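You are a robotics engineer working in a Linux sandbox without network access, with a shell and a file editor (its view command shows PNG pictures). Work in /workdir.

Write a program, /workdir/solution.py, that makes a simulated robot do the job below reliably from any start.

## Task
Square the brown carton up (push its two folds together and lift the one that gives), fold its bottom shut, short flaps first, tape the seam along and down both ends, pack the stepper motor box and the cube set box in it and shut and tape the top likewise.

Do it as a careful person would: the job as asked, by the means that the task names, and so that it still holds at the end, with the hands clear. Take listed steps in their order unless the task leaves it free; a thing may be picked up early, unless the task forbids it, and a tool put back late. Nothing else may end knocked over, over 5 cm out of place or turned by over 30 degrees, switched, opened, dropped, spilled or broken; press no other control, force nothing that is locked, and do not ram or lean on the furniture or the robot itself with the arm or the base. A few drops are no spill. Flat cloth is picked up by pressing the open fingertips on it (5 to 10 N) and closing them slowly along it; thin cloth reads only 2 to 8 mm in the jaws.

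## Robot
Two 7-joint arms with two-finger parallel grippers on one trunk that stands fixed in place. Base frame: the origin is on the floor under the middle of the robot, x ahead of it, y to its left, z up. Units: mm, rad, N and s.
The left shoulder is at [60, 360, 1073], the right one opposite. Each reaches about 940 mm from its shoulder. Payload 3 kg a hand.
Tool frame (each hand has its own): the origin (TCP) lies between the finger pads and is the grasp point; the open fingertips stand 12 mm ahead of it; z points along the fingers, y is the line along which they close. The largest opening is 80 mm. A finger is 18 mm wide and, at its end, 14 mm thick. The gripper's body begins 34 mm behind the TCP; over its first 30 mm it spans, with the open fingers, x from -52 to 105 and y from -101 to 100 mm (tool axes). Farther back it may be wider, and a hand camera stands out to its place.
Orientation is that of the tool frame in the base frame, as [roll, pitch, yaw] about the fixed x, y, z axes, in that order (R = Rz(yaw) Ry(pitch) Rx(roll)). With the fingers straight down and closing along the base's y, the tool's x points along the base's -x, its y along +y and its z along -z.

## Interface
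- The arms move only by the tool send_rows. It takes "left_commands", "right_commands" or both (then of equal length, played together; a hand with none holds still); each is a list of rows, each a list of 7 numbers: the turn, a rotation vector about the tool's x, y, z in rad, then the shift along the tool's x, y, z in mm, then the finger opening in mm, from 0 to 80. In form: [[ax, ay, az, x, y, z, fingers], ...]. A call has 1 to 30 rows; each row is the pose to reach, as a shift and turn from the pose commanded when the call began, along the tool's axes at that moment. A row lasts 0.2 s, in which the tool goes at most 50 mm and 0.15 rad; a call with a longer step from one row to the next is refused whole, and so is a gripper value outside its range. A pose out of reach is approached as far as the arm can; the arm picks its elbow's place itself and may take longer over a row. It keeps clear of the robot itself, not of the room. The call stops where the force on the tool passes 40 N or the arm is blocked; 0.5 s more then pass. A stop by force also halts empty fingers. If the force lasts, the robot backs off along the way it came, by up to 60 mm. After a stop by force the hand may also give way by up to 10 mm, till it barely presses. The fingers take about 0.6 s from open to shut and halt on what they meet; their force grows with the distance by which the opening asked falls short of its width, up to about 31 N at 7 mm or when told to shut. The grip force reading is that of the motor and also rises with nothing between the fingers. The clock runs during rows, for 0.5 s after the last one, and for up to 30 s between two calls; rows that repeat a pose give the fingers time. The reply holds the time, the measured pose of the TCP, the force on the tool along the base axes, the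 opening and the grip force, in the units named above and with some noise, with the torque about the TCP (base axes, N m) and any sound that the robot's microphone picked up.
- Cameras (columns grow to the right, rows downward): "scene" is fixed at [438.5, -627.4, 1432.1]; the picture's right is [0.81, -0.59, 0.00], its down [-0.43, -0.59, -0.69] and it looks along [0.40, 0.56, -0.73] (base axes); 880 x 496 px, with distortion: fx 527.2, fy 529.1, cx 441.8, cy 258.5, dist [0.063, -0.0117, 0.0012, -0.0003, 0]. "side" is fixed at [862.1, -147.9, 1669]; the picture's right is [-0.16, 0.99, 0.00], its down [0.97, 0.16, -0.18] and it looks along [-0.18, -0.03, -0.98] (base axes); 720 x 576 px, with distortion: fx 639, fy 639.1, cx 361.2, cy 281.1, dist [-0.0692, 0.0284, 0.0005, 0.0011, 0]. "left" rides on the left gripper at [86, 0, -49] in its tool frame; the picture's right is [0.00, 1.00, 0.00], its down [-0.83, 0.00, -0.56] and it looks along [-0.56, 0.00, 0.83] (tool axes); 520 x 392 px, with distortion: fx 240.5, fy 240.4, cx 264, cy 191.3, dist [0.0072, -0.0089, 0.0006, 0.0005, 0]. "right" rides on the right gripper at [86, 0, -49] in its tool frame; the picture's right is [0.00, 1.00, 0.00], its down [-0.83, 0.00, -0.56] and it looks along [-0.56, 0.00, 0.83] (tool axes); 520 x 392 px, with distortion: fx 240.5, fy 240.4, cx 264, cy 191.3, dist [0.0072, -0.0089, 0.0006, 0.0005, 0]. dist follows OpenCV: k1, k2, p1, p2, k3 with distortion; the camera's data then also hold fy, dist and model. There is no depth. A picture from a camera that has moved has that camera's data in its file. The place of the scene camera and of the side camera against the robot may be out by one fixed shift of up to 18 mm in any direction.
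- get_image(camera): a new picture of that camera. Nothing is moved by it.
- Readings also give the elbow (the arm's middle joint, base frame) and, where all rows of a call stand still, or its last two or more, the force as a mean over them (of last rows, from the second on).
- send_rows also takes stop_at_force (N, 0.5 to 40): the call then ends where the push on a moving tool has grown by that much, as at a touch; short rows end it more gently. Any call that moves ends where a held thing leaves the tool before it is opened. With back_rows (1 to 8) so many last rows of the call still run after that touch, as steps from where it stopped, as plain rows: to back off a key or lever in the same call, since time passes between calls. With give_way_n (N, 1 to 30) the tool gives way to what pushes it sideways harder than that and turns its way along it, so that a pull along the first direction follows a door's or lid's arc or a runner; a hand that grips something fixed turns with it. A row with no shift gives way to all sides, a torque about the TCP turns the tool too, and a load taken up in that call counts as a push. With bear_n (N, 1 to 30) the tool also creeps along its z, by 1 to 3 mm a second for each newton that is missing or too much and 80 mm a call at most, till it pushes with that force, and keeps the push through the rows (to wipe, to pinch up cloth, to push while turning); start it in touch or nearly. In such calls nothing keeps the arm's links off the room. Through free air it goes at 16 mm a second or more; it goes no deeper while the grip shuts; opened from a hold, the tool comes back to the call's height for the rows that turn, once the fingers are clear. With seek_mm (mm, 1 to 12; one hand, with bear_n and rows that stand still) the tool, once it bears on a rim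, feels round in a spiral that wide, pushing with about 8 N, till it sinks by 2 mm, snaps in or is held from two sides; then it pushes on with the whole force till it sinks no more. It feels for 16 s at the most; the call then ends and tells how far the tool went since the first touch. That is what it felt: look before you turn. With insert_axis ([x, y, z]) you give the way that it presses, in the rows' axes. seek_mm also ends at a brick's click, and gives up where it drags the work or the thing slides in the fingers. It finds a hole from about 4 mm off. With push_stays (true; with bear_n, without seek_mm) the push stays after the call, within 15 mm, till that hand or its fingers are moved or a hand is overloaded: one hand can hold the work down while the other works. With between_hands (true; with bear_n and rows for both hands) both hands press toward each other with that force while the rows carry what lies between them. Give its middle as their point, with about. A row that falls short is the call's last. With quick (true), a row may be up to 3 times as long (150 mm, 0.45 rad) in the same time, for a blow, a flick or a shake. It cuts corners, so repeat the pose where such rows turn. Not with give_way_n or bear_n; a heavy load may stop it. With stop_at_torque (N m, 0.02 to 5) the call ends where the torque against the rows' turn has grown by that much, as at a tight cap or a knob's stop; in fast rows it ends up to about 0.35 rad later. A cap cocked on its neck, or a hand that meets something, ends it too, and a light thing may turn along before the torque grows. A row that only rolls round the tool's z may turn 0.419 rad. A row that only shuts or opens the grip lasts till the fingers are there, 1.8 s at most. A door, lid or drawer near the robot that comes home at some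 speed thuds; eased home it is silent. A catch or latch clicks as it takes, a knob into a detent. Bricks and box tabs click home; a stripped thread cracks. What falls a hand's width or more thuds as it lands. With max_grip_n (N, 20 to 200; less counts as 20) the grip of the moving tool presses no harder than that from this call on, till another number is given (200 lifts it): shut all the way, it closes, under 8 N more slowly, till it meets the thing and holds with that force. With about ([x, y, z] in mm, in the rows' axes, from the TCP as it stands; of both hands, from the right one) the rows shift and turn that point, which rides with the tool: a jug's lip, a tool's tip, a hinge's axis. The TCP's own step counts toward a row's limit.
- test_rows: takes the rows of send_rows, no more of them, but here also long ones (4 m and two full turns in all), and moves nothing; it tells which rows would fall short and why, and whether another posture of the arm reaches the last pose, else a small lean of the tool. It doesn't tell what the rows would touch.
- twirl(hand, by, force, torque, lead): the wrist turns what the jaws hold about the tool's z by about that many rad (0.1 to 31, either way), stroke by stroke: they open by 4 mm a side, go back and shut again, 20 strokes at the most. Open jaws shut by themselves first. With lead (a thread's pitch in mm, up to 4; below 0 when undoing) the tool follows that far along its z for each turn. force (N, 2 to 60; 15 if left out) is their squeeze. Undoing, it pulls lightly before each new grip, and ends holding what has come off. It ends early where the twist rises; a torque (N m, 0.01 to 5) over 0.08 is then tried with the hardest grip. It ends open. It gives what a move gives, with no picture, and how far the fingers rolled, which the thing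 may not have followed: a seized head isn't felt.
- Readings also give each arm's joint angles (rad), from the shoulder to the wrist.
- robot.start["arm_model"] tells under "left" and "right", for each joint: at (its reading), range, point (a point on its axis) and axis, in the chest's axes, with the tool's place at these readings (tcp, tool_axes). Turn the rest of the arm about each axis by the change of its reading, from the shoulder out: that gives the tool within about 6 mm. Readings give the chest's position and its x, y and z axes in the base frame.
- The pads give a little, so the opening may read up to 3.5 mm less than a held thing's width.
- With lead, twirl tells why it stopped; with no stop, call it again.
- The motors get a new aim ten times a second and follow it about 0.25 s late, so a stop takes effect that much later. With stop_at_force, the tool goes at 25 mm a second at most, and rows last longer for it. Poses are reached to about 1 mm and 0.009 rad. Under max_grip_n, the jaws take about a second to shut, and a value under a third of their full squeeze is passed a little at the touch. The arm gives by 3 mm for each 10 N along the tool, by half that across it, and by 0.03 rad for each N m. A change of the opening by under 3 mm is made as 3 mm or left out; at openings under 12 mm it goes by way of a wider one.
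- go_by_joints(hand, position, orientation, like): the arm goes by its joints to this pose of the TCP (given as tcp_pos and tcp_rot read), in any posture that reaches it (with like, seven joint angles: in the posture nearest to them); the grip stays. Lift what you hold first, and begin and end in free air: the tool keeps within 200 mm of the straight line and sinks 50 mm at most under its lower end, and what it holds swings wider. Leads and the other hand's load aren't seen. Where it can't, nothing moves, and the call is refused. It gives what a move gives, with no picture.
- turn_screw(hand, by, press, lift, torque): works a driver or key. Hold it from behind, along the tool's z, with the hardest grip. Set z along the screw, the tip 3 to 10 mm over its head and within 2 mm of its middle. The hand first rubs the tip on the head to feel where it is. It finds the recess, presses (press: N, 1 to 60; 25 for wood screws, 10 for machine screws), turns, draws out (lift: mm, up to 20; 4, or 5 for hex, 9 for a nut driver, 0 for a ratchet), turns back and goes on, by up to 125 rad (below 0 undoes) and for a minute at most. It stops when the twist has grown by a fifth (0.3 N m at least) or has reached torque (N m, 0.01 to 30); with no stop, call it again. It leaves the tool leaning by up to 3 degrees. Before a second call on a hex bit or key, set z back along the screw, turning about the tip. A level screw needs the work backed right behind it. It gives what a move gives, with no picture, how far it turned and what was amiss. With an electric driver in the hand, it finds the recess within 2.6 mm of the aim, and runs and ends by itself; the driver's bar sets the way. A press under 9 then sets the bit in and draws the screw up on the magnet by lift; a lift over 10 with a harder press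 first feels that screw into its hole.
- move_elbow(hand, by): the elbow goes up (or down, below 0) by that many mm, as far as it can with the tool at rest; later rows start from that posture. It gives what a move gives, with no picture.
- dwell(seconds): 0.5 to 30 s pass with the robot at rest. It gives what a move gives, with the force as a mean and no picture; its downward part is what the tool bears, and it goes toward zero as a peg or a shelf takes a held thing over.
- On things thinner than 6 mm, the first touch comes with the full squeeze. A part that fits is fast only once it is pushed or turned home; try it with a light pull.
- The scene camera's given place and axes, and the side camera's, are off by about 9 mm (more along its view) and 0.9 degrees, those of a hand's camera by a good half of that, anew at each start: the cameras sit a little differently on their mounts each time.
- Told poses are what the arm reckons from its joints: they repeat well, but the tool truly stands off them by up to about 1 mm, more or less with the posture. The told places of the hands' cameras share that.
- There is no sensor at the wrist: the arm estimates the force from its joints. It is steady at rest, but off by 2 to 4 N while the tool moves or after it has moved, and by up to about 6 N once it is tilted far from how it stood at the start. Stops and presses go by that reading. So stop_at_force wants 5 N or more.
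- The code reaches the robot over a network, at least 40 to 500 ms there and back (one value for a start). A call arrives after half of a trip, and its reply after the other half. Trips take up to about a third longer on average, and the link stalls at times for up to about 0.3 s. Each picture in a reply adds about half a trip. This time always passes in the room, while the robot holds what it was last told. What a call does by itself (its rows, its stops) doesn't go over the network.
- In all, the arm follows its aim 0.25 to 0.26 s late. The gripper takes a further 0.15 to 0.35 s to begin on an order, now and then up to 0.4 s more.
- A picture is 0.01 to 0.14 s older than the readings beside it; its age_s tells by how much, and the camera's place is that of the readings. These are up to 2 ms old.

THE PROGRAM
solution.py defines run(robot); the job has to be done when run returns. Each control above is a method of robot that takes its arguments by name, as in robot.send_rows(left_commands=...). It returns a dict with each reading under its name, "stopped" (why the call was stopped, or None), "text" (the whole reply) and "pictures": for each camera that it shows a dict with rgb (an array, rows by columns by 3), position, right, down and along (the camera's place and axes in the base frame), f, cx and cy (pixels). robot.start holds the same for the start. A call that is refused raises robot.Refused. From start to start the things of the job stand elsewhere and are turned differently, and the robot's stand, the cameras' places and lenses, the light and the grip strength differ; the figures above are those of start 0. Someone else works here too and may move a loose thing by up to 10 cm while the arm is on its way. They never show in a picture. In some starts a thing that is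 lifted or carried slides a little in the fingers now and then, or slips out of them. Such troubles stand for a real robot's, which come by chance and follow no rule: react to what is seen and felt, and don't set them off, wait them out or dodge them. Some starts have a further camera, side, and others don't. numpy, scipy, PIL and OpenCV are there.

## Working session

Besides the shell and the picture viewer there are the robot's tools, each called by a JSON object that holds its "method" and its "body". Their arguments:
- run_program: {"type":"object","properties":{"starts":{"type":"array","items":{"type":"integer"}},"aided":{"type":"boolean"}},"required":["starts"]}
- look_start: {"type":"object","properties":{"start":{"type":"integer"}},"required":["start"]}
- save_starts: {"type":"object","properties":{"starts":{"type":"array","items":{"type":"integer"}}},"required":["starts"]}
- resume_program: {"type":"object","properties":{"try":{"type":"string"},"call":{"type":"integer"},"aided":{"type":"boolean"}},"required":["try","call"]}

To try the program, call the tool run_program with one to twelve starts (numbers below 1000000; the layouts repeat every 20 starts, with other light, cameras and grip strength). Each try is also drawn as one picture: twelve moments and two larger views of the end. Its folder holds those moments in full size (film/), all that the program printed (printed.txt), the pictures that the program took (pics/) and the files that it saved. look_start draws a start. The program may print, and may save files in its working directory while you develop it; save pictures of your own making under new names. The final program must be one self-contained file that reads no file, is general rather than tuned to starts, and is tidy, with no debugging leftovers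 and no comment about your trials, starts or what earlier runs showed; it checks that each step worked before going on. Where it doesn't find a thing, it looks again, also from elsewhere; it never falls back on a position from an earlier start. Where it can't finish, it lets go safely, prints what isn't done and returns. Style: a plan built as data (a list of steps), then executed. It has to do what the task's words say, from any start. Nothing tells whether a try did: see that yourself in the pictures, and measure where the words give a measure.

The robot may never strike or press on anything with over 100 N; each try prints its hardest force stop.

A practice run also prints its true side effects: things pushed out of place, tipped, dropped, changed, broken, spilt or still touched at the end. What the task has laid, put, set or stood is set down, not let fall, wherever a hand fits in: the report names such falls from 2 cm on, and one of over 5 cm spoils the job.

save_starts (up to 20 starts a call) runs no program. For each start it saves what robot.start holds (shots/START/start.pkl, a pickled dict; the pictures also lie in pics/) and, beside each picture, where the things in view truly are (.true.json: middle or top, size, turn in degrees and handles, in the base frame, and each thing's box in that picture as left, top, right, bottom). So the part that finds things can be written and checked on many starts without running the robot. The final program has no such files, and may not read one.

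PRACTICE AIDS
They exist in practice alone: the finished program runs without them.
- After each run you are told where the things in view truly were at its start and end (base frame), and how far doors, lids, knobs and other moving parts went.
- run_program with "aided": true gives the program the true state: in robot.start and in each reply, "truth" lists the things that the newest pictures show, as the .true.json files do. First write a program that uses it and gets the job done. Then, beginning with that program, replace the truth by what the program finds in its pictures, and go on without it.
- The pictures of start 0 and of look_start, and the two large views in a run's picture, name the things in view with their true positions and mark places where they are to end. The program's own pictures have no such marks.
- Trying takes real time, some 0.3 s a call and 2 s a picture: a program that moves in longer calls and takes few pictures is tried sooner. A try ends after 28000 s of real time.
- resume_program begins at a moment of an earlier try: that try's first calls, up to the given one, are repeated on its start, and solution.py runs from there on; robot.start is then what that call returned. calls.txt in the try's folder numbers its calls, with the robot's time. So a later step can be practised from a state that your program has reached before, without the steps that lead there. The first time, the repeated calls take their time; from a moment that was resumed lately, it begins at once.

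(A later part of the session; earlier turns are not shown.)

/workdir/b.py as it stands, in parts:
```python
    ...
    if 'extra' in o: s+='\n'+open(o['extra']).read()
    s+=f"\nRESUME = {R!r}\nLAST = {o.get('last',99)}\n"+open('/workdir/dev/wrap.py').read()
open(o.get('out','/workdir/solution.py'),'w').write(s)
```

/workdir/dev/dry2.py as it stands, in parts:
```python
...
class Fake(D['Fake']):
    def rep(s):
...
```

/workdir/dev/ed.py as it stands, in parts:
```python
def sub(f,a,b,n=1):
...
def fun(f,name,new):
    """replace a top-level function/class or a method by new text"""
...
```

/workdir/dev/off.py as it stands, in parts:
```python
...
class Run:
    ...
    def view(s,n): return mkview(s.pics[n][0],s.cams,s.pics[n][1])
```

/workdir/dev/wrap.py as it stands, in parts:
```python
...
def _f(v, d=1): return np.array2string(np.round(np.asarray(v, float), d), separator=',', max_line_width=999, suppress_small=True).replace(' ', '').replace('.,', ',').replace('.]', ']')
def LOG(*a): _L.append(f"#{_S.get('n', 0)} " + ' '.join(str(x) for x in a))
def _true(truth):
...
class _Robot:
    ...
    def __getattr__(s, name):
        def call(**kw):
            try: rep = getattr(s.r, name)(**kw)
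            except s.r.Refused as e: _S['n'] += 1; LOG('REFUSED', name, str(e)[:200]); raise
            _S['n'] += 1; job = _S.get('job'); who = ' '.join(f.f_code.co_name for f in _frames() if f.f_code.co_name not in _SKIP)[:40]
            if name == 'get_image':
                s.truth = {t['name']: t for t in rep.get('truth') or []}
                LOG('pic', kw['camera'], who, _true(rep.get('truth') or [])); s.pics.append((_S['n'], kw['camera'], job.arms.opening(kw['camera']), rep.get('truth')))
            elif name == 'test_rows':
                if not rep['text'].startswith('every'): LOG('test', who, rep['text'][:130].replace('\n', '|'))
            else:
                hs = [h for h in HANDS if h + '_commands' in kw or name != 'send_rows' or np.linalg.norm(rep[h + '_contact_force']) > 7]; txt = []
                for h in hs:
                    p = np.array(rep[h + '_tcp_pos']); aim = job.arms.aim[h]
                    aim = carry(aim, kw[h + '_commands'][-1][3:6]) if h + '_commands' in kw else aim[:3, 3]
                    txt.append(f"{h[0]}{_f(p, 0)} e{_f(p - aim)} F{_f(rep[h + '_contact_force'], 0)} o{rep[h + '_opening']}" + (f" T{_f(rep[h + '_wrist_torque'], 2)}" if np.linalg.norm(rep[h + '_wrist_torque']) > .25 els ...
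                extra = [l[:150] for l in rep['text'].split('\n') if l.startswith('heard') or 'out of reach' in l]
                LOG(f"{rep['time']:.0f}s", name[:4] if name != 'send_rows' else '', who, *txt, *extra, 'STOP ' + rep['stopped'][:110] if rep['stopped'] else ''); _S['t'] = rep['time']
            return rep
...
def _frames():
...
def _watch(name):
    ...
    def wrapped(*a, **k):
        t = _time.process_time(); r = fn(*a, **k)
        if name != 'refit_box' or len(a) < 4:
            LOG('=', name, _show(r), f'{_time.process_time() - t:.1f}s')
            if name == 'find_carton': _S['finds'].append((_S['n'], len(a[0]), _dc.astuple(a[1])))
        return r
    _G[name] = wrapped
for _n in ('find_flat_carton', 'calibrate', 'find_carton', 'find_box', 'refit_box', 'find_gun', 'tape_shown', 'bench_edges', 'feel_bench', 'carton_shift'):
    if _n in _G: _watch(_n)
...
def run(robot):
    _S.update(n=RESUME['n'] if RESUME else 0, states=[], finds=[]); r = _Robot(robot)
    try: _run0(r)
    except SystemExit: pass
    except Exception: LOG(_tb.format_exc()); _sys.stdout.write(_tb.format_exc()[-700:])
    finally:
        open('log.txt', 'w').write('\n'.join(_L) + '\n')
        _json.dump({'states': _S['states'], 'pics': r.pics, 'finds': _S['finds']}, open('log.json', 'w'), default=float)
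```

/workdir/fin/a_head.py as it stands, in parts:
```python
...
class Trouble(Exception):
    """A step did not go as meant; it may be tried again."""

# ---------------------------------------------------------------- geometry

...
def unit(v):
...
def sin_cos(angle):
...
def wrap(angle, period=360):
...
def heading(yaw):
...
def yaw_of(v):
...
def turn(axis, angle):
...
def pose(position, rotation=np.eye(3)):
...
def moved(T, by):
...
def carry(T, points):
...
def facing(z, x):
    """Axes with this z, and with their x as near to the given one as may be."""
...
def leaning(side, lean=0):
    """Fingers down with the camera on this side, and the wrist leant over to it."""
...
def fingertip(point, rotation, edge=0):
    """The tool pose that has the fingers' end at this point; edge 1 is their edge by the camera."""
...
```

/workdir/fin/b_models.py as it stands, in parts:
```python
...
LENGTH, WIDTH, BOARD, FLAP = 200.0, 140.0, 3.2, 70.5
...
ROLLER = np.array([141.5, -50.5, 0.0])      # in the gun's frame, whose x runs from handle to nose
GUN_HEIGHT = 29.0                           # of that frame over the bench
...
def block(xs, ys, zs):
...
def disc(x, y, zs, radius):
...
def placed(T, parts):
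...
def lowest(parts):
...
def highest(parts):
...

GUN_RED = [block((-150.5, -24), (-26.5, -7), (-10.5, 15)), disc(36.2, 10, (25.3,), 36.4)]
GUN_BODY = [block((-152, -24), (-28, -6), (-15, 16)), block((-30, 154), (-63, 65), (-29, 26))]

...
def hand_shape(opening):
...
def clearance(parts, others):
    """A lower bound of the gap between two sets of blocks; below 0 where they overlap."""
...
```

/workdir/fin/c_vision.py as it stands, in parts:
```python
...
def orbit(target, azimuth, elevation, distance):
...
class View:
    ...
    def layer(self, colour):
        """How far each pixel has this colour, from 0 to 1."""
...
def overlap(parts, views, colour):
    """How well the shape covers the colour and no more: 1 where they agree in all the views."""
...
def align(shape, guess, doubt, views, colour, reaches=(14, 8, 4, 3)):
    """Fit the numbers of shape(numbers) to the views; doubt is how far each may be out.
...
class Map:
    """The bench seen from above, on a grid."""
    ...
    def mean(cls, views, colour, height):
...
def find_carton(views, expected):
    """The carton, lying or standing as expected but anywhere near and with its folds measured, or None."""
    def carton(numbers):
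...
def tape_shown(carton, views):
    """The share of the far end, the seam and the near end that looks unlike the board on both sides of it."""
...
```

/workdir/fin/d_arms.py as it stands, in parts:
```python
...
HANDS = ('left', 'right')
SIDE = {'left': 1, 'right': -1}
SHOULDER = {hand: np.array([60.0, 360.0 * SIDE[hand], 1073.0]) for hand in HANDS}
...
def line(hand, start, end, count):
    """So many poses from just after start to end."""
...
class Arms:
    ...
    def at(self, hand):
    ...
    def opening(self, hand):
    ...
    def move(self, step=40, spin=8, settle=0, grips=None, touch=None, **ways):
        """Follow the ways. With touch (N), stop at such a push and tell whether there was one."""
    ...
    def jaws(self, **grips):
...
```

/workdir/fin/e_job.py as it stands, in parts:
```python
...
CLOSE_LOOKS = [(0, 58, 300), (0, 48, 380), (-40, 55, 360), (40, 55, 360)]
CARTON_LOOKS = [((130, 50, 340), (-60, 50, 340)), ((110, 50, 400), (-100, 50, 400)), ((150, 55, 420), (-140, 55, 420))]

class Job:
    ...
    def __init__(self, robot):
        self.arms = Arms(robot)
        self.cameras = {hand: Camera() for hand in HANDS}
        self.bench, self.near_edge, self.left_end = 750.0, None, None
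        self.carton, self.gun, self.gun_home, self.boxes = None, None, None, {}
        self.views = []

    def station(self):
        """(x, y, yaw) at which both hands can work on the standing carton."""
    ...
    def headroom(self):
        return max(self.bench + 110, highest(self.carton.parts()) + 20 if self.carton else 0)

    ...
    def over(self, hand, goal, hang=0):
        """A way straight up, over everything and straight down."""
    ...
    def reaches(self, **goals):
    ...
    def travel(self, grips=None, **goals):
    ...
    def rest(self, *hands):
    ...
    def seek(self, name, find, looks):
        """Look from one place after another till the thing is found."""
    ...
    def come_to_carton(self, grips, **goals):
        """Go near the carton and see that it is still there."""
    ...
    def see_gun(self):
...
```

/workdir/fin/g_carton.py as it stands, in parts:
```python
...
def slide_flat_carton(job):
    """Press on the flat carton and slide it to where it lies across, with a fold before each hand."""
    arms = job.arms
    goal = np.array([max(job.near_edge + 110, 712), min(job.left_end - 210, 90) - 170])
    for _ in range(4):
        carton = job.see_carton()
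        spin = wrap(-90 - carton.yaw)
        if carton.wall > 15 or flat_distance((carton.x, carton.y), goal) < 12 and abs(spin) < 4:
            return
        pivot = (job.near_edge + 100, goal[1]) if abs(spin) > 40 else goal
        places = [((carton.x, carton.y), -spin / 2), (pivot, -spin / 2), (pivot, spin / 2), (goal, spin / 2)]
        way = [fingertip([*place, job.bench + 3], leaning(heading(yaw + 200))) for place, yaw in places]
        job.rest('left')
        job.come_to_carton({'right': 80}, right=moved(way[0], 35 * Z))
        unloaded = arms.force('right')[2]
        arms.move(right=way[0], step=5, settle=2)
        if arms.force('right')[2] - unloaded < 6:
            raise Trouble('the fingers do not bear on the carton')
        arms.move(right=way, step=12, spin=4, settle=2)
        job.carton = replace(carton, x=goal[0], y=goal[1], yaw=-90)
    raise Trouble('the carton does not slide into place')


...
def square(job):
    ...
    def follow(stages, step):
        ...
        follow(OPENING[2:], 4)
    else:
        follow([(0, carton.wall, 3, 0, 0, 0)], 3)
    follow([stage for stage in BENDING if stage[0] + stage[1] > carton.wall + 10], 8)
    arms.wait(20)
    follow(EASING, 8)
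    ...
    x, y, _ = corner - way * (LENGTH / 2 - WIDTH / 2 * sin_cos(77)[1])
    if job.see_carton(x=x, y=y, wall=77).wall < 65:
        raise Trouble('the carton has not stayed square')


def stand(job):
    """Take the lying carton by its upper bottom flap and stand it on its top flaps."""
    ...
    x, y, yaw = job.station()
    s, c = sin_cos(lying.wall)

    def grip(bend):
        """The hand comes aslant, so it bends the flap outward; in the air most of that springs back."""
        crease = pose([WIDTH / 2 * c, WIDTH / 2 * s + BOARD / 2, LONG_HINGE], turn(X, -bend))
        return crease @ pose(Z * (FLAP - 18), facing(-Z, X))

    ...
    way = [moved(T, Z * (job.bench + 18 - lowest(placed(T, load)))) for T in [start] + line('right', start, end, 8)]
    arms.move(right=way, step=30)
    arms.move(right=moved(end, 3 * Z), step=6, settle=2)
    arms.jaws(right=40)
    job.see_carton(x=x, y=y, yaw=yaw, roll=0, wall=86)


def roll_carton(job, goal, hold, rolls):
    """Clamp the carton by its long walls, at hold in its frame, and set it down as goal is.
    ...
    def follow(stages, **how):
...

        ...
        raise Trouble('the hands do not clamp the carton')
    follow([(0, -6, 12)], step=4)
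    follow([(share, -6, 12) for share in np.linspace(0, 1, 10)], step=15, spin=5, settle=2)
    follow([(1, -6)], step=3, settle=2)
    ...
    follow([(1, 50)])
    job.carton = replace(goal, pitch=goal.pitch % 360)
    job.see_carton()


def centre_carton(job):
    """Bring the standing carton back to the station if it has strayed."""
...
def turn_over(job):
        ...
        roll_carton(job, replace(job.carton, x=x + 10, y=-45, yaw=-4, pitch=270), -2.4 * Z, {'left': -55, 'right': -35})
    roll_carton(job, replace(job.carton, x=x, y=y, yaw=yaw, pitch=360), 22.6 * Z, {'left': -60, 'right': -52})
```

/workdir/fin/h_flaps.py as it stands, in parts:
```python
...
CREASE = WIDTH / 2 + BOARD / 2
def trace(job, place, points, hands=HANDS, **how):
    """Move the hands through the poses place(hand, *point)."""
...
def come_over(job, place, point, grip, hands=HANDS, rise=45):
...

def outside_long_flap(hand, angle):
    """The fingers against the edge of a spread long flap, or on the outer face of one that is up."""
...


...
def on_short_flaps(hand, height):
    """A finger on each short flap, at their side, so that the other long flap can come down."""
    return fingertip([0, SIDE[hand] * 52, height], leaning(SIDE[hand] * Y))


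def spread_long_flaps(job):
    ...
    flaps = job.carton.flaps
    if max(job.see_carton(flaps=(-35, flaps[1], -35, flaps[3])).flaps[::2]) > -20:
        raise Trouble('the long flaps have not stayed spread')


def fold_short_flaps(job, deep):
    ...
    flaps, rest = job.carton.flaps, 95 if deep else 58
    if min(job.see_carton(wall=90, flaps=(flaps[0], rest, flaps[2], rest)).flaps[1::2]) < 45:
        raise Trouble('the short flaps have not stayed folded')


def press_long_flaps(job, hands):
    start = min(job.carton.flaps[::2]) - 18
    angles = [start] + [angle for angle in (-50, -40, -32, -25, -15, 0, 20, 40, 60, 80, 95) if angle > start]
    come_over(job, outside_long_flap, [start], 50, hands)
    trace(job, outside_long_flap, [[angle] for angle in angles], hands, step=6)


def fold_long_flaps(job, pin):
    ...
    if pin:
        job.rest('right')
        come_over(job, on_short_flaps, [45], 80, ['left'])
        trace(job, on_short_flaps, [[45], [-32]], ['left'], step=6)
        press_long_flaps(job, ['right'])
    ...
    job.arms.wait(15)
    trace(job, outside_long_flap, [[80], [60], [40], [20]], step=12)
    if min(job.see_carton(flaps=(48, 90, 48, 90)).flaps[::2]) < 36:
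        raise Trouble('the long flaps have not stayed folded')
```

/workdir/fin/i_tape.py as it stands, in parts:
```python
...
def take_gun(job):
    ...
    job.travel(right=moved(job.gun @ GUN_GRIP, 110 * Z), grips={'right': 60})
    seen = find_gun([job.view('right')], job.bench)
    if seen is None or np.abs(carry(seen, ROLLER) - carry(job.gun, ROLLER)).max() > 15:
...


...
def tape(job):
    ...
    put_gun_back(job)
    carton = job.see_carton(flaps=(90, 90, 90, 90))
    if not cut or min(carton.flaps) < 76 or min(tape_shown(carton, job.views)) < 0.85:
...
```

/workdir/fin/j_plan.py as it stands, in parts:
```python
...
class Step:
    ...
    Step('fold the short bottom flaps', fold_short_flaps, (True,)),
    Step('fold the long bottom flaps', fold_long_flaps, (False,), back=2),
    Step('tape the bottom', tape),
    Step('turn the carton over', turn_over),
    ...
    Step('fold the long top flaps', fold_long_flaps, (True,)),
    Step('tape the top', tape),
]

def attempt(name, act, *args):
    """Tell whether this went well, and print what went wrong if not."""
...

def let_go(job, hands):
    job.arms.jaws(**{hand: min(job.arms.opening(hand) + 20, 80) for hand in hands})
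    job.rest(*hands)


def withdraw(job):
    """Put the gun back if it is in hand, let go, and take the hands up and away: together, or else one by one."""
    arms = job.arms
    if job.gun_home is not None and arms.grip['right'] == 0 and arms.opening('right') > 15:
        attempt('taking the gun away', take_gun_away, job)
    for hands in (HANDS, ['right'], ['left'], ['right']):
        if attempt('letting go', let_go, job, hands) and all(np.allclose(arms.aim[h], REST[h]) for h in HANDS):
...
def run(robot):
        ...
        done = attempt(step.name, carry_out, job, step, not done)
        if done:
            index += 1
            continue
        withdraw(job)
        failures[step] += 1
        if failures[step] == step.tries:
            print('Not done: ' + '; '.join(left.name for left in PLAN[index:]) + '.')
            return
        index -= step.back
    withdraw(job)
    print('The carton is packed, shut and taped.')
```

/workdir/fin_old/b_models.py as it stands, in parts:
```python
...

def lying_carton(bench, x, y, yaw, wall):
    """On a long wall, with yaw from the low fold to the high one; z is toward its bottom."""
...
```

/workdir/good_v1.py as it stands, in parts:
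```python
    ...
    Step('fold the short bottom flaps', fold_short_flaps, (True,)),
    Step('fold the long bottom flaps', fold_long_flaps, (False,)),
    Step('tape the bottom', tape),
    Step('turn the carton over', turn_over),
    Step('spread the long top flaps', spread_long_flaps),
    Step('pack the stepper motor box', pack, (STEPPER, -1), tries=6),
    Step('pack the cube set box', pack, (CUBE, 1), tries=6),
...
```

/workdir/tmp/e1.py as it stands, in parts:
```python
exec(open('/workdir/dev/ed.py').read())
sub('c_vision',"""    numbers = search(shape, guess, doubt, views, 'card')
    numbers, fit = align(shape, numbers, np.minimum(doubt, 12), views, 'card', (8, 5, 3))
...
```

View /workdir/tmp/m.png

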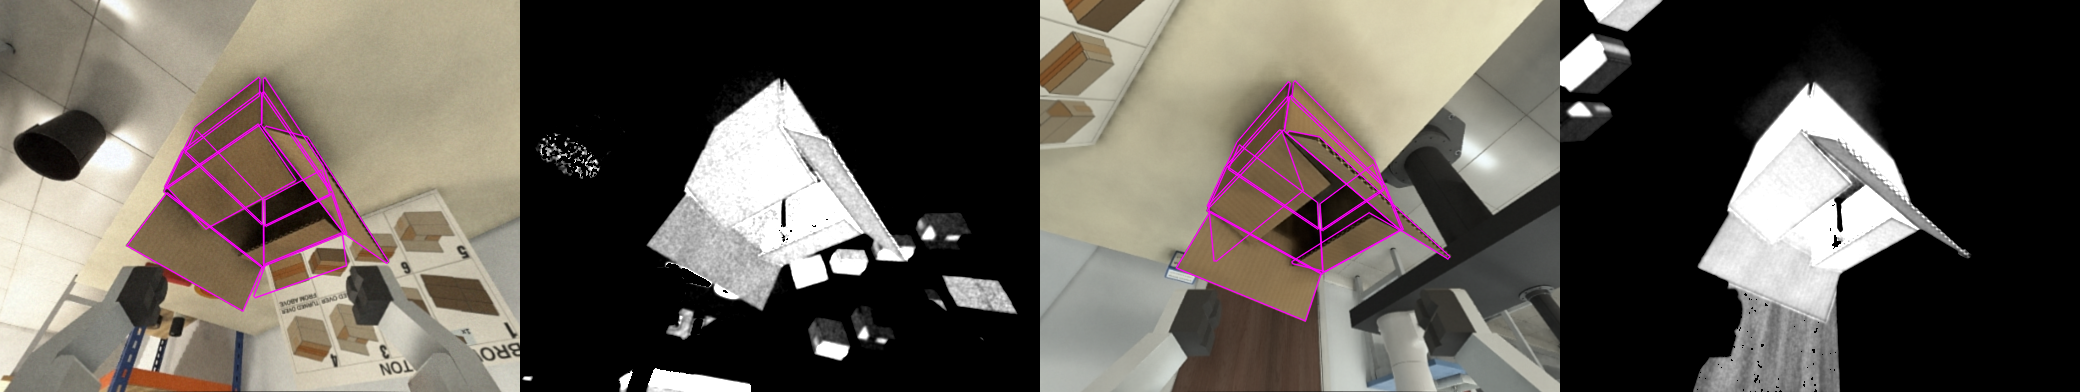

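```bash
cd /workdir && cp -r fin fin_v2 && cat > fin/i_gun.py <<'E'
# ---------------------------------------------------------------- the tape gun

GUN_GRIP = pose([-46, -17, 0], leaning(-X, 10))     # in the gun's frame


def gun_gap(a, b):
    return np.linalg.norm(carry(a, GUN_BODY[1]) - carry(b, GUN_BODY[1]), axis=1).max()


def grip_gun(job, grip):
    """Take the gun by its handle, at a tool pose that is given in its frame."""
    arms = job.arms
    job.travel(right=moved(job.gun @ grip, 110 * Z), grips={'right': 60})
    seen, worth = refit_gun(job.gun, [job.view('right')])
    if worth < 0.5 or gun_gap(seen, job.gun) > 20:
        raise Trouble('the tape gun is not where it was')
    job.gun = seen
    arms.move(right=moved(seen @ grip, 45 * Z))
    if arms.move(right=seen @ grip, step=5, touch=12):
        raise Trouble('the fingers met something over the tape gun')
    arms.jaws(right=0)
    if not 18 < arms.opening('right') < 24:
        raise Trouble("the grip on the gun's handle is bad")
    if job.gun_home is None:
        job.gun_home = seen


def release_gun(job, place, T):
    """Lower the hand the last bit, to T, and leave the gun at this place."""
    job.arms.move(right=moved(T, 0.5 * Z), step=3, settle=3)
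    job.arms.jaws(right=60)
    job.gun, job.gun_hold = place, None
    job.arms.move(right=moved(T, 110 * Z))


def shift_gun(job, goal):
    """Move the gun to another place on the bench, with the same side up."""
    up = job.gun[2, 2] * Z
    around = job.carton.parts() + placed(job.gun, GUN_BODY)
    for x, (side, lean) in itertools.product((-46, -90, -134), ((-1, 10), (1, 0), (1, -20), (-1, 28))):
        grip = pose([x, -17, 0], facing(-up, side * X) @ turn(Y, -lean))
        start, end = job.gun @ grip, goal @ grip
        across = [moved(start, 15 * Z), moved(end, 15 * Z)]
        if (clearance(placed(start, hand_shape(60)), around) > 2
                and job.arms.reaches(right=job.over('right', start) + across + [end])):
            grip_gun(job, grip)
            job.arms.move(right=[moved(job.arms.aim['right'], 15 * Z), across[1]], step=20, spin=6)
            return release_gun(job, goal, end)
    raise Trouble('the right hand cannot take the tape gun')


def flip_gun(job):
    """Lift the overturned gun by the end of its handle, roll it, stand it on its nose and lay it down."""
    grip, length = pose([-134, -17, 0], turn(X, 180) @ leaning(X, -45)), 288
    place = pose(job.gun[:3, 3] * (X + Y) + (job.bench + GUN_HEIGHT) * Z)
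    nose = carry(place, [length - 134, -17, 0])
    down = [pose(nose + length * (sin_cos(slope)[0] * Z - sin_cos(slope)[1] * X), leaning(-X, lean))
            for slope, lean in ((70, 65), (55, 65), (40, 65), (25, 60), (12, 40), (3, 25), (0, 25))]
    up = [moved(job.gun @ grip, 320 * Z), moved(down[0], 50 * Z)]
    if not job.arms.reaches(right=job.over('right', job.gun @ grip) + up + down):
        raise Trouble('the right hand cannot turn the tape gun over')
    grip_gun(job, grip)
    job.arms.move(right=up, step=20)
    job.arms.move(right=down[:-1], step=10, spin=4)
    release_gun(job, place, down[-1])


def bring_gun(job, goal):
    """See to it that the gun lies at this place, however it lies now."""
    overturned = pose([job.near_edge + 75, goal[1, 3], job.bench + GUN_HEIGHT], turn(X, 180))
    for _ in range(5):
        if gun_gap(job.gun, goal) < 20:
            return
        job.rest(*HANDS)
        if job.gun[2, 2] > 0 or gun_gap(job.gun, overturned) > 20:
            shift_gun(job, goal if job.gun[2, 2] > 0 else overturned)
        else:
            flip_gun(job)
        job.see_gun()
    raise Trouble('the tape gun does not stay where it is put')


def ready_gun(job):
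    """See that the gun lies where it belongs, or as near to that as the hand can lift it."""
    gun = job.see_gun()
    home = gun if job.gun_home is None else job.gun_home
    for nearer in range(0, 150, 25):
        place = moved(home, nearer * heading(yaw_of(SHOULDER['right'] - home[:3, 3])))
        if job.reaches(right=place @ GUN_GRIP):
            return bring_gun(job, place)
    raise Trouble('the tape gun lies out of reach')


def return_gun(job):
    job.see_gun()
    bring_gun(job, job.gun_home)
    job.gun_home = None


E
git mv 2>/dev/null; rm fin/i_tape.py; mv fin/j_plan.py fin/k_plan.py
cat > fin/j_tape.py <<'E'
# ---------------------------------------------------------------- taping, in the frame of the carton's mouth
# The roller runs up the far end, toward the robot along the seam and down the near end.

ROLLER_RADIUS = 12.0
END = LENGTH / 2 + BOARD + ROLLER_RADIUS            # x of the roller against the far end
TOP = BOARD / 2 + ROLLER_RADIUS                     # its z on the shut flaps
TAIL = 50                                           # how far the tape goes down each end
BESIDE = -190                                       # y of the gun where it passes the carton


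def roller_at(job, x, z, lean, y=0):
    """The tool pose that has the roller here, with the handle leant toward the robot from upright."""
    s, c = sin_cos(lean)
    rotation = facing(-Y, X * s - Z * c)
    return job.carton.mouth() @ pose([x, y, z] - rotation @ ROLLER, rotation) @ job.gun_hold


def on_seam(x, z, y=0):
    """The left fingers on both long flaps."""
    return fingertip([x, y, z], leaning(-X, 25), 1)


def beside_seam(x, z, y=58):
    """The left fingers on the carton's left edge, clear of the gun."""
    return fingertip([x, y, z], leaning(Y, 40), 1)


def gun_way(job):
    """Low over the bench from the gun's place, back from what stands behind it, to upright beside the carton."""
    grip = job.gun @ job.gun_hold
    back = pose([660, min(grip[1, 3], job.carton.y - 370), grip[2, 3]], grip[:3, :3])
    body = placed(np.linalg.inv(job.gun_hold), GUN_BODY)
    return [moved(T, Z * (job.bench + 25 - lowest(placed(T, body))))
            for T in [grip, back] + line('right', back, roller_at(job, 30, 0, 0, BESIDE), 8)]


def check_hold(job):
    """Allow for how the gun has slid in the jaws since it was taken."""
    job.gun_hold = GUN_GRIP @ job.handle_taken @ np.linalg.inv(held_handle(job.view('right')))


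def take_gun(job):
    grip_gun(job, GUN_GRIP)
    job.gun_hold, job.handle_taken = GUN_GRIP, held_handle(job.view('right'))
    job.arms.move(right=gun_way(job), step=25, spin=7)


def put_gun_back(job):
    """From anywhere on its way, or beside the carton."""
    check_hold(job)
    way = gun_way(job)
    nearest = min(range(len(way)), key=lambda k: np.linalg.norm((way[k] - job.arms.aim['right']) @ [100, 100, 100, 1]))
    job.arms.move(right=way[nearest::-1], step=25, spin=7)
    check_hold(job)
    release_gun(job, job.gun, job.gun @ job.gun_hold)


def take_gun_away(job):
    """From wherever the taping was broken off."""
    mouth = job.carton.mouth()
    job.rest('left')
    now = job.arms.aim['right']
    if carry(np.linalg.inv(mouth), now[:3, 3])[1] > BESIDE + 30:
        clear = moved(now, 20 * heading(yaw_of(now[:3, 3] - mouth[:3, 3])))
        job.arms.move(step=15, right=[clear, moved(clear, max(mouth[2, 3] + 230 - now[2, 3], 30) * Z),
                                      roller_at(job, 30, 70, 0, BESIDE)])
    put_gun_back(job)


class Roller:
    """Moves the roller through points (x, z, lean) over the seam.

    The arm gives a little, so how far the roller stays behind its aim tells how hard it presses."""

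    def __init__(self, job, start):
        self.job, self.aims = job, [np.array(start)]

    def go(self, *points, step=4, spin=4):
        """Returns by how much, in x and z, the roller is off the last point."""
        job, aims, first = self.job, self.aims, len(self.aims)
        for point in points:
            aims.extend(np.linspace(aims[-1], point, 2 + int(abs(point[2] - aims[-1][2]) / 6))[1:])
        job.arms.move(right=[roller_at(job, *aim) for aim in aims[first:]], step=step, spin=spin, settle=2)
        gun = np.linalg.inv(job.carton.mouth()) @ job.arms.at('right') @ np.linalg.inv(job.gun_hold)
        return carry(gun, ROLLER)[::2] - aims[-1][:2]

    def press(self, way, lag, *points):
        """Roll along a face, aiming as far into it, this way, as it takes to lag so much; returns that depth."""
        way, depth = np.array([*way, 0]), 0
        check_hold(self.job)
        free = self.go(points[0] - 11 * way, step=10)
        for point in points:
            while (missing := lag - (free - self.go(point + depth * way)) @ way[:2]) > 0.5:
                depth += min(1.2 * missing, 4)
                if depth > 22:
                    raise Trouble('the roller does not bear on the carton')
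        return depth


def run_tape(job):
    """Lay one strip and cut it; tell whether it was heard to part."""
    arms, mouth, roller = job.arms, job.carton.mouth(), Roller(job, (END + 20, -TAIL, 0))
    check_hold(job)
    arms.move(right=[roller_at(job, END + 20, -TAIL, 0, y) for y in (-115, 0)], step=20)
    far = END - min(roller.press((-1, 0), 5.8, *[(END, z, 0) for z in (-TAIL, -26, -3)]), 8.5)
    roller.go(*[(far - inward, z, 0) for inward, z in ((0, 4), (1, 8), (2, 11), (4, 13), (7, 14.5), (10, 22))])
    top = TOP - roller.press((0, -1), 3.2, (END - 20, TOP, 5), (END - 15, TOP, 5))
    roller.go((60, top, 10), (10, top, 10), step=5)
    arms.move(left=[mouth @ on_seam(-75, 8), mouth @ on_seam(-85, 40, 10)], step=10)
    arms.move(left=[mouth @ beside_seam(*p) for p in ((-60, 60, 100), (0, 30, 70), (0, 8))], step=25, grips={'left': 80})
    arms.move(left=mouth @ beside_seam(0, -8), step=3, settle=2)
    roller.go((-100, top, 10), (-104, top, 10), (-END - 8, TOP + 4, 10), step=5)
    roller.go((-END - 12, TOP, 88), step=20, spin=6)
    near = roller.press((1, 0), 3.4, *[(-END, z, 88) for z in (-6, -28, -TAIL)]) - END
    arms.sounds.clear()
    for lean in (55, 35, 25):
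        roller.go((near - 2, -TAIL, lean), step=12)
        if 'snap' in arms.sounds:
            break
    roller.go((-END - 30, -TAIL, lean), step=10)
    arms.move(left=mouth @ beside_seam(0, 12), step=8)
    arms.move(left=mouth @ beside_seam(0, 110, 200), step=25,
              right=[roller_at(job, -END - 30, -TAIL, 25, -135), roller_at(job, 30, -TAIL, 0, BESIDE)])
    return 'snap' in arms.sounds


def tape(job):
    """Hold the long flaps shut, tape the seam and both ends, and put the gun down."""
    centre_carton(job)
    arms, mouth = job.arms, job.carton.mouth()
    job.come_to_carton({'left': 46}, left=mouth @ on_seam(-75, 75))
    arms.move(left=mouth @ on_seam(-75, 10), step=8)
    arms.move(left=mouth @ on_seam(-75, -3), step=4, settle=2)
    take_gun(job)
    if not run_tape(job):
        raise Trouble('the tape has not been cut')
    attempt('putting the gun down', put_gun_back, job)


def check_tape(job):
    job.check_carton('the tape does not cover the seam and both ends', flaps=(90, 90, 90, 90),
                     good=lambda carton: min(carton.flaps[::2]) > 76 and min(tape_shown(carton, job.views)) > 0.85)


E
cat > tmp/e2.py <<'E'
exec(open('/workdir/dev/ed.py').read())
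# models
sub('b_models',"""GUN_RED = [block((-150.5, -24), (-26.5, -7), (-10.5, 15)), disc(36.2, 10, (25.3,), 36.4)]
""","""HANDLE, HUB = block((-150.5, -24), (-26.5, -7), (-10.5, 15)), disc(36.2, 10, (25.3,), 36.4)
GUN_RED = {0: [HANDLE, HUB], 180: [HANDLE * [1, 1, -1], HUB[HUB[:, 1] > 15] * [1, 1, -1]]}     # by its roll
""")
# vision
fun('c_vision','find_gun','''
def refit_gun(gun, views):
    """The lying gun fitted from about where it is, and how well it then agrees with the views."""
    roll = 0 if gun[2, 2] > 0 else 180

    def frame(numbers):
        return pose([*numbers[:2], gun[2, 3]], turn(Z, numbers[2]) @ turn(X, roll))

    def shape(numbers):
        return placed(frame(numbers), GUN_RED[roll])

    place, fit = align(shape, (*gun[:2, 3], yaw_of(gun[:, 0])), (30, 30, 15), views, 'red')
    return frame(place), (fit + overlap(shape(place), views, 'red')) / 2


def find_gun(views, bench):
    """The pose of the tape gun as it lies on the bench, either side up, or None."""
    image = Map.mean(views, 'red', bench + 45)
    gun, worth = max((refit_gun(pose([x, y, bench + GUN_HEIGHT], turn(Z, yaw) @ turn(X, roll)), views)
                      for roll, parts in GUN_RED.items()
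                      for x, y, yaw in Map.places(image, placed(pose(0, turn(X, roll)), parts), range(0, 360, 6), 2)),
                     key=lambda fit: fit[1])
    return gun if worth > 0.55 else None


def held_handle(view):
    """The gun's handle in the tool frame. It runs right under the camera: its two edges tell its droop and depth."""
    rows = np.arange(90, 260, 4)
    red = cv2.morphologyEx((view.layer('red') > 0.5).astype(np.uint8), cv2.MORPH_OPEN, np.ones((15, 15), np.uint8))
    labels = cv2.connectedComponents(red)[1][rows]
    handle = labels == 1 + np.bincount(labels.ravel(), minlength=2)[1:].argmax()
    if not handle.any(1).all():
        raise Trouble('the tape gun is not in the jaws')
    camera = np.linalg.inv(view.tool) @ view.told @ view.camera.mount
    left, right = (camera[:3, :3] @ unit(view.lens.T @ [1, *-np.polyfit(rows, edge, 1)])
                   for edge in (handle.argmax(1), handle.shape[1] - handle[:, ::-1].argmax(1)))
    slope = np.divide(*np.cross(left, right)[[2, 0]])
    x, _, z = camera[:3, 3] + np.hypot(12 / np.tan(np.arccos(left @ right) / 2), 18) * unit(left - right)
    return pose(Z * (z - slope * x), turn(Y, -np.degrees(np.arctan(slope))))
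''')
# job
sub('e_job',"CARTON_LOOKS = [((130, 50, 340), (-60, 50, 340)), ((110, 50, 400), (-100, 50, 400)), ((150, 55, 420), (-140, 55, 420))]",
"CARTON_LOOKS = [((130, 50, 340), (-60, 50, 340)), ((145, 38, 380), (-66, 36, 330)), ((110, 55, 420), (-120, 55, 420))]")
sub('e_job',"""        self.carton, self.gun, self.gun_home, self.boxes = None, None, None, {}
        self.views = []
""","""        self.carton, self.gun, self.boxes, self.views = None, None, {}, []
        self.carton_maybe = []          # other ways in which it may lie, should it fall
        self.gun_home = None            # where the gun lay before it was touched
        self.gun_hold = None            # the tool's pose in the gun's frame, while taping
        self.handle_taken = None        # how its handle looked in the jaws at first
""")
fun('e_job','see_carton','''
    def see_carton(self, skip=0, **expected):
        """Measure the carton, which is expected to have changed so."""
        def find(views):
            found = filter(None, (find_carton(views, guess) for guess in [old] + self.carton_maybe))
            return max(found, key=lambda carton: overlap(carton.parts(), views, 'card'), default=None)

        old = self.carton = replace(self.carton, **expected)
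        target = np.array([old.x, old.y, (self.bench + highest(old.parts())) / 2])
        looks = [{hand: orbit(target, *angles) for hand, angles in zip(HANDS, pair)} for pair in CARTON_LOOKS[skip:]]
        self.carton, self.carton_maybe = self.seek('carton', find, looks), []
        return self.carton

    def check_carton(self, complaint, good, **expected):
        """Measure the carton after a step; if it seems not good, look again from elsewhere before complaining."""
        if not any(good(self.see_carton(skip, **expected)) for skip in (0, 1)):
            raise Trouble(complaint)
''')
sub('e_job',"max(self.bench + 110, highest(self.carton.parts()) + 20 if self.carton else 0)",
 "max([self.bench + 110] + [highest(c.parts()) + 20 for c in [self.carton] + self.carton_maybe if c])")
# carton
sub('g_carton',"for _ in range(4):\n        carton = job.see_carton()\n        spin = wrap(-90 - carton.yaw)","for _ in range(8):\n        carton = job.see_carton()\n        spin = wrap(-90 - carton.yaw)")
sub('g_carton',"""        places = [((carton.x, carton.y), -spin / 2), (pivot, -spin / 2), (pivot, spin / 2), (goal, spin / 2)]
""","""        half = np.clip(0.65 * spin, -75, 75)        # more than half, as the fingers slip
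        places = [((carton.x, carton.y), -half), (pivot, -half), (pivot, half), (goal, half)]
""")
sub('g_carton',"""    if job.see_carton(x=x, y=y, wall=77).wall < 65:
        raise Trouble('the carton has not stayed square')
""","""    job.check_carton('the carton has not stayed square', lambda seen: seen.wall > 65, x=x, y=y, wall=77)
""")
sub('g_carton',"""    s, c = sin_cos(lying.wall)

    def grip(bend):""","""    s, c = sin_cos(lying.wall)
    if lying.roll == 0:
        return

    def grip(bend):""")
sub('g_carton',"""    arms.move(right=way, step=30)
    arms.move(right=moved(end, 3 * Z), step=6, settle=2)
    arms.jaws(right=40)
""","""    for held in [T @ np.linalg.inv(grip(8)) for T in way[2::2]]:
        place = dict(x=held[0, 3], y=held[1, 3], yaw=yaw_of(held[:, 0]))
        job.carton_maybe += [replace(lying, **place), replace(lying, **place | dict(roll=0, yaw=wrap(place['yaw'], 180)))]
    arms.move(right=way, step=30)
    arms.move(right=moved(end, 3 * Z), step=6, settle=2)
    arms.jaws(right=40)
    job.carton_maybe = []
""")
sub('g_carton',"""    follow([(0, -6, 12)], step=4)
""","""    job.carton_maybe = [replace(goal, pitch=goal.pitch % 360)]
    follow([(0, -6, 12)], step=4)
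""")
sub('g_carton',"""    job.carton = replace(goal, pitch=goal.pitch % 360)
    job.see_carton()
""","""    job.carton, job.carton_maybe = job.carton_maybe[0], [carton]
    job.see_carton()
""")
sub('g_carton',"""    roll_carton(job, replace(job.carton, x=x, y=y, yaw=yaw, pitch=360), 22.6 * Z, {'left': -60, 'right': -52})
""","""    if job.carton.pitch == 270:
        roll_carton(job, replace(job.carton, x=x, y=y, yaw=yaw, pitch=360), 22.6 * Z, {'left': -60, 'right': -52})
    if job.carton.pitch:
        raise Trouble('the carton has not rolled over')
""")
# flaps
fun('h_flaps','outside_long_flap','''
def outside_long_flap(hand, angle, sink=0):
    """The fingers against the edge of a spread long flap, or on the outer face of one that is up."""
    out, (s, c) = SIDE[hand] * Y, sin_cos(angle)
    lean = np.interp(angle, (-40, -15, 20, 60), (0, 15, 15, 35))
    if angle < -15:
        under = np.interp(angle, (-50, -15), (11, 18))
        point = out * (CREASE + BOARD / 2 - FLAP * s - under * np.tan(np.radians(lean))) + Z * (FLAP * c - under)
    else:
        radius = np.interp(angle, (-15, 47, 70, 90), (52, 45, 26, 24))
        point = out * CREASE + radius * (Z * c - out * s) + BOARD / 2 * (out * c + Z * s)
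    return fingertip(point - sink * Z, leaning(out, lean), np.clip((angle + lean - 90) / 15, -1, 1))
''')
sub('h_flaps',"leaning(SIDE[hand] * Y))","leaning(SIDE[hand] * Y, 8))")
sub('h_flaps',"""    if max(job.see_carton(flaps=(-35, flaps[1], -35, flaps[3])).flaps[::2]) > -20:
        raise Trouble('the long flaps have not stayed spread')
""","""    job.check_carton('the long flaps have not stayed spread', lambda seen: max(seen.flaps[::2]) < -20,
                     flaps=(-35, flaps[1], -35, flaps[3]))
""")
sub('h_flaps',"""    if min(job.see_carton(wall=90, flaps=(flaps[0], rest, flaps[2], rest)).flaps[1::2]) < 45:
        raise Trouble('the short flaps have not stayed folded')
""","""    job.check_carton('the short flaps have not stayed folded', lambda seen: min(seen.flaps[1::2]) > 45,
                     wall=90, flaps=(flaps[0], rest, flaps[2], rest))
""")
sub('h_flaps',"""(-50, -40, -32, -25, -15, 0, 20, 40, 60, 80, 95) if angle > start]
    come_over(job, outside_long_flap, [start], 50, hands)
    trace(job, outside_long_flap, [[angle] for angle in angles], hands, step=6)
""","""(-50, -40, -32, -25, -15, 0, 20, 47, 60, 70, 90) if angle > start]
    come_over(job, outside_long_flap, [start], 50, hands)
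    trace(job, outside_long_flap, [[angle] for angle in angles], hands, step=6)
    trace(job, outside_long_flap, [[90, 8]], hands, step=2)
""")
sub('h_flaps',"""    if pin:
        job.rest('right')
""","""    pin = pin and job.carton.flaps[2] < 0
    if pin:
""")
sub('h_flaps',"""[[80], [60], [40], [20]], step=12)
    if min(job.see_carton(flaps=(48, 90, 48, 90)).flaps[::2]) < 36:
        raise Trouble('the long flaps have not stayed folded')
""","""[[90], [70], [47], [20]], step=12)
    job.check_carton('the long flaps have not stayed folded', lambda seen: min(seen.flaps[::2]) > 36,
                     flaps=(50, 90, 50, 90))
""")
# plan
sub('k_plan',"fold_long_flaps, (False,), back=2),\n    Step('tape the bottom', tape),","""fold_long_flaps, (False,)),
    Step('ready the gun for the bottom', ready_gun),
    Step('tape the bottom', tape, tries=6, back=1),
    Step('leave the gun in its place', return_gun),
    Step('check the bottom tape', check_tape, back=3),""")
sub('k_plan',"    Step('tape the top', tape),","""    Step('ready the gun for the top', ready_gun),
    Step('tape the top', tape, tries=6, back=1),
    Step('leave the gun in its place again', return_gun),
    Step('check the top tape', check_tape, back=3),""")
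s=open('/workdir/fin/k_plan.py').read(); i=s.index('def attempt'); j=s.index('def let_go'); att=s[i:j]
open('/workdir/fin/k_plan.py','w').write(s[:i]+s[j:])
sub('a_head','# ---------------------------------------------------------------- geometry',att+'# ---------------------------------------------------------------- geometry')
sub('k_plan',"job.gun_home is not None and arms.grip['right'] == 0 and arms.opening('right') > 15:\n        attempt('taking the gun away', take_gun_away, job)\n",
 "job.gun_hold is not None and arms.opening('right') > 15:\n        attempt('taking the gun away', take_gun_away, job)\n    job.gun_hold = None\n")
sub('k_plan',"""    job.arms.jaws(**{hand: min(job.arms.opening(hand) + 20, 80) for hand in hands})
""","""    if min(map(job.arms.opening, hands)) < 78:
        job.arms.jaws(**{hand: min(job.arms.opening(hand) + 20, 80) for hand in hands})
""")
sub('k_plan',"""        if done:
            index += 1
            continue
        withdraw(job)
        failures[step] += 1
        if failures[step] == step.tries:""","""        withdraw(job)
        failures[step] += not done
        if failures[step] == step.tries:""")
sub('k_plan',"""        index -= step.back
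    withdraw(job)
""","""        index += 1 if done else -step.back
""")
sub('/workdir/dev/wrap.py',"'feel_bench', 'carton_shift')","'feel_bench', 'carton_shift', 'held_handle', 'refit_gun')")
sub('/workdir/dev/wrap.py',"if name != 'refit_box' or len(a) < 4:","if not (name == 'refit_box' and len(a) >= 4 or name == 'refit_gun' and any(f.f_code.co_name == 'find_gun' for f in _frames())):")
sub('/workdir/dev/wrap.py',"LOG('pic', kw['camera'], who, _true(rep.get('truth') or []));","""g = s.truth.get('red tape gun'); inhand = ' inhand' + _f(carry(np.linalg.inv(job.arms.at('right')), g['centre'])) if g and job.arms.opening('right') < 30 else ''
                LOG('pic', kw['camera'], who, inhand, _true(rep.get('truth') or []));""")
sub('/workdir/dev/wrap.py',"_S['t'] = rep['time']","_S['t'] = rep['time']; _S.setdefault('joints', {})[_S['n']] = [rep[h + '_joint angles'] for h in HANDS]")
sub('/workdir/dev/wrap.py',"'finds': _S['finds']}","'finds': _S['finds'], 'joints': _S.get('joints')}")
E
python tmp/e2.py; sed -i "s/\[abc\]_/[abc]_/" dev/off.py; cat dev/dry2.py
```

```text
"""kinematic dry run of the final program with oracle perception: dry2.py start..."""
import sys,os,glob,json,copy
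args=[a for a in sys.argv[1:] if a!='-v']; VERB='-v' in sys.argv
src=open('/workdir/dry.py').read().split("if __name__")[0]; D={}; exec(src,D); import numpy as np, pickle
LAY=json.load(open('/workdir/dev/layouts.json'))
class Fake(D['Fake']):
    def rep(s):
        r=super().rep(); r['time']=s.n
        return r
    def send_rows(s,**k):
        k.pop('stop_at_force',None); f=sys._getframe(1); names=[]
        while f: names.append(f.f_code.co_name); f=f.f_back
        import io,contextlib; b=io.StringIO()
        with contextlib.redirect_stdout(b): r=super().send_rows(**k)
        if b.getvalue(): print(' '.join(n for n in names[1:5] if n not in('move','carry_out','run','<module>','follow')),b.getvalue()[:210].rstrip())
        for h in D['HANDS']:
            if r[h+'_opening']==0: r[h+'_opening']=s.width(names)
        if 'slide_flat_carton' in names and r['right_tcp_pos'][2]<758: r['right_contact_force']=[0,0,14]
        if 'roll_carton' in names and np.linalg.norm(np.subtract(r['left_tcp_pos'],r['right_tcp_pos']))<185: r['left_contact_force']=[0,20,0]
        if 'feel_bench' in names:
            for h in D['HANDS']: r[h+'_tcp_pos'][2]=max(r[h+'_tcp_pos'][2],752)
        if 'run_tape' in names: r['text']='heard: snap'
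        return r
    def width(s,names): return 3 if 'stand' in names else 21.8 if 'tape' in names or 'take_gun' in names else s.w
    def test_rows(s,**k):
        q=dict(s.q); n=len(next(iter(k.values()))); cur=dict(s.T)
        for i in range(n):
            for h in D['HANDS']:
                if h+'_commands' not in k: continue
                r=k[h+'_commands'][i]; T=s.T[h]@D['pose'](r[3:6],D['Rot'].from_rotvec(r[:3]).as_matrix())
                for t in (.33,.67,1): q[h],ok=D['ARM'][h].solve(D['blend'](cur[h],T,t),q[h],pull=.3)
                cur[h]=T
                if not ok: return {'text':'no'}
            if D['armgap'](q['left'],q['right'])[0]<15: return {'text':'no'}
        return {'text':'every row is in reach'}
    def go_by_joints(s,**k): return super().go_by_joints(**k)
for k in args:
    print('=== layout',k); g={}; exec(''.join(open(f).read() for f in sorted(glob.glob('/workdir/fin/*.py'))),g); L=LAY[k]
    f=Fake(pickle.load(open(f'/workdir/shots/{k}/start.pkl','rb')),VERB); f.w=52; J={}
    class V:
        def __init__(s,*a): s.camera=None
    g['View']=V; g['bench_tint']=lambda *a:0
    c=np.array(L['C'][:2])+70*g['heading'](L['C'][2])[:2]; flat=g['Carton'](740.,*c,L['C'][2])
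    g['find_flat_carton']=lambda *a:flat; g['calibrate']=lambda *a:flat; g['bench_edges']=lambda *a:(L['xe'],L['yL'])
    g['find_carton']=lambda v,e:e; g['tape_shown']=lambda *a:[1,1,1]; g['carton_shift']=lambda *a:0
    def fb(name,v,level,where):
        job=J['job']
        return job.boxes.get(name) or g['Box'](740.,*L['S' if 'step' in name else 'Q'],g['BOX_SIZE'][name])
    g['find_box']=fb; g['refit_box']=lambda n,b,v:(b,1); g['find_gun']=lambda *a:g['pose']([*L['G'][:2],769],g['turn'](g['Z'],L['G'][2]))
    tb=g['take_box']
    def take_box(job,hand,name,grip): f.w=np.abs(grip[:3,1])@job.boxes[name].size; print('   take',name,hand,np.round(g['coordinates'](hand,job.boxes[name].frame()@grip))); return tb(job,hand,name,grip)
    g['take_box']=take_box
    J0=g['Job']; g['Job']=lambda r:J.setdefault('job',J0(r))
    g['PLAN']=g['PLAN'][:int(os.environ.get('LAST',99))+1]
    g['run'](f); print('calls',f.n)
```

```bash
cd /workdir && cat > tmp/e3.py <<'E'
exec(open('/workdir/dev/ed.py').read())
f='/workdir/dev/dry2.py'
sub(f,"'tape' in names or 'take_gun' in names","any('tape' in n or 'gun' in n for n in names)")
sub(f,"g['find_gun']=lambda *a:g['pose']([*L['G'][:2],769],g['turn'](g['Z'],L['G'][2]))","""G0=g['pose']([*L['G'][:2],769],g['turn'](g['Z'],L['G'][2])); g['find_gun']=lambda *a:G0 if J['job'].gun is None else J['job'].gun
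    g['refit_gun']=lambda gun,v:(gun,1); DR=float(os.environ.get('DROOP',0)); g['held_handle']=lambda v:g['pose'](0,g['turn'](g['Y'],0 if sys._getframe(1).f_code.co_name=='take_gun' else DR))
    def press(s,way,lag,*pts):
        w=np.array([*way,0]); d=12 if way[0]<0 else 5; s.go(pts[0]-11*w,step=10); s.go(*[p+d*w for p in pts]); return d
    g['Roller'].press=press
    if 'DROP' in os.environ:
        x,y,yaw,roll=map(float,os.environ['DROP'].split(','))
        def drop(job): job.gun_home=job.gun; job.gun=g['pose']([x,y,769],g['turn'](g['Z'],yaw)@g['turn'](g['X'],roll))
        def stood(job): job.carton=g['Carton'](740.,*job.station(),90,(50,90,50,90),0,0)
        g['PLAN'][1:]=[g['Step']('s',stood),g['Step']('d',drop),g['Step']('r',g['return_gun'],tries=1)]""")
E
python tmp/e3.py; (time python dev/dry2.py 15 4 > tmp/o1.txt 2>&1 &  DROOP=7 python dev/dry2.py 5 7 > tmp/o2.txt 2>&1; wait); cat tmp/o1.txt tmp/o2.txt | cut -c1-220
```

```text
=== layout 15
  joints left True [-0.   -0.33  0.    2.4   0.    1.07 -0.  ]
  joints right True [-0.   -0.33  0.    2.4   0.    1.07 -0.  ]
   take stepper motor box left [727. 267. 776.   0.  -0.   0.  88.]
   take cube set box left [ 793.  129.  761.   35.  -28.    0. -128.]
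  joints left True [-0.   -0.33  0.    2.4   0.    1.07 -0.  ]
  joints right True [-0.   -0.33  0.    2.4   0.    1.07 -0.  ]
Traceback (most recent call last):
  File "/workdir/dev/dry2.py", line 64, in <module>
    g['run'](f); print('calls',f.n)
    ~~~~~~~~^^^
  File "<string>", line 1640, in run
  File "<string>", line 23, in attempt
  File "<string>", line 1633, in carry_out
  File "<string>", line 1077, in slide_flat_carton
  File "<string>", line 824, in see_carton
  File "<string>", line 799, in seek
  File "<string>", line 819, in find
  File "<string>", line 819, in <lambda>
  File "<string>", line 317, in overlap
AttributeError: 'V' object has no attribute 'mask'
=== layout 5
  joints left True [-0.   -0.33  0.    2.4   0.    1.07 -0.  ]
  joints right True [-0.   -0.33  0.    2.4   0.    1.07 -0.  ]
   take cube set box left [ 680.   98.  761.    0.   -0.    0. -180.]
   take stepper motor box left [765.   2. 776. -18.  -8.   0. -67.]
  joints left True [-0.   -0.33  0.    2.4   0.    1.07 -0.  ]
  joints right True [-0.   -0.33  0.    2.4   0.    1.07 -0.  ]
Traceback (most recent call last):
  File "/workdir/dev/dry2.py", line 64, in <module>
    g['run'](f); print('calls',f.n)
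    ~~~~~~~~^^^
  File "<string>", line 1640, in run
  File "<string>", line 23, in attempt
  File "<string>", line 1633, in carry_out
  File "<string>", line 1077, in slide_flat_carton
  File "<string>", line 824, in see_carton
  File "<string>", line 799, in seek
  File "<string>", line 819, in find
  File "<string>", line 819, in <lambda>
  File "<string>", line 317, in overlap
AttributeError: 'V' object has no attribute 'mask'
real	0m2.672s
user	0m2.274s
sys	0m0.124s
```

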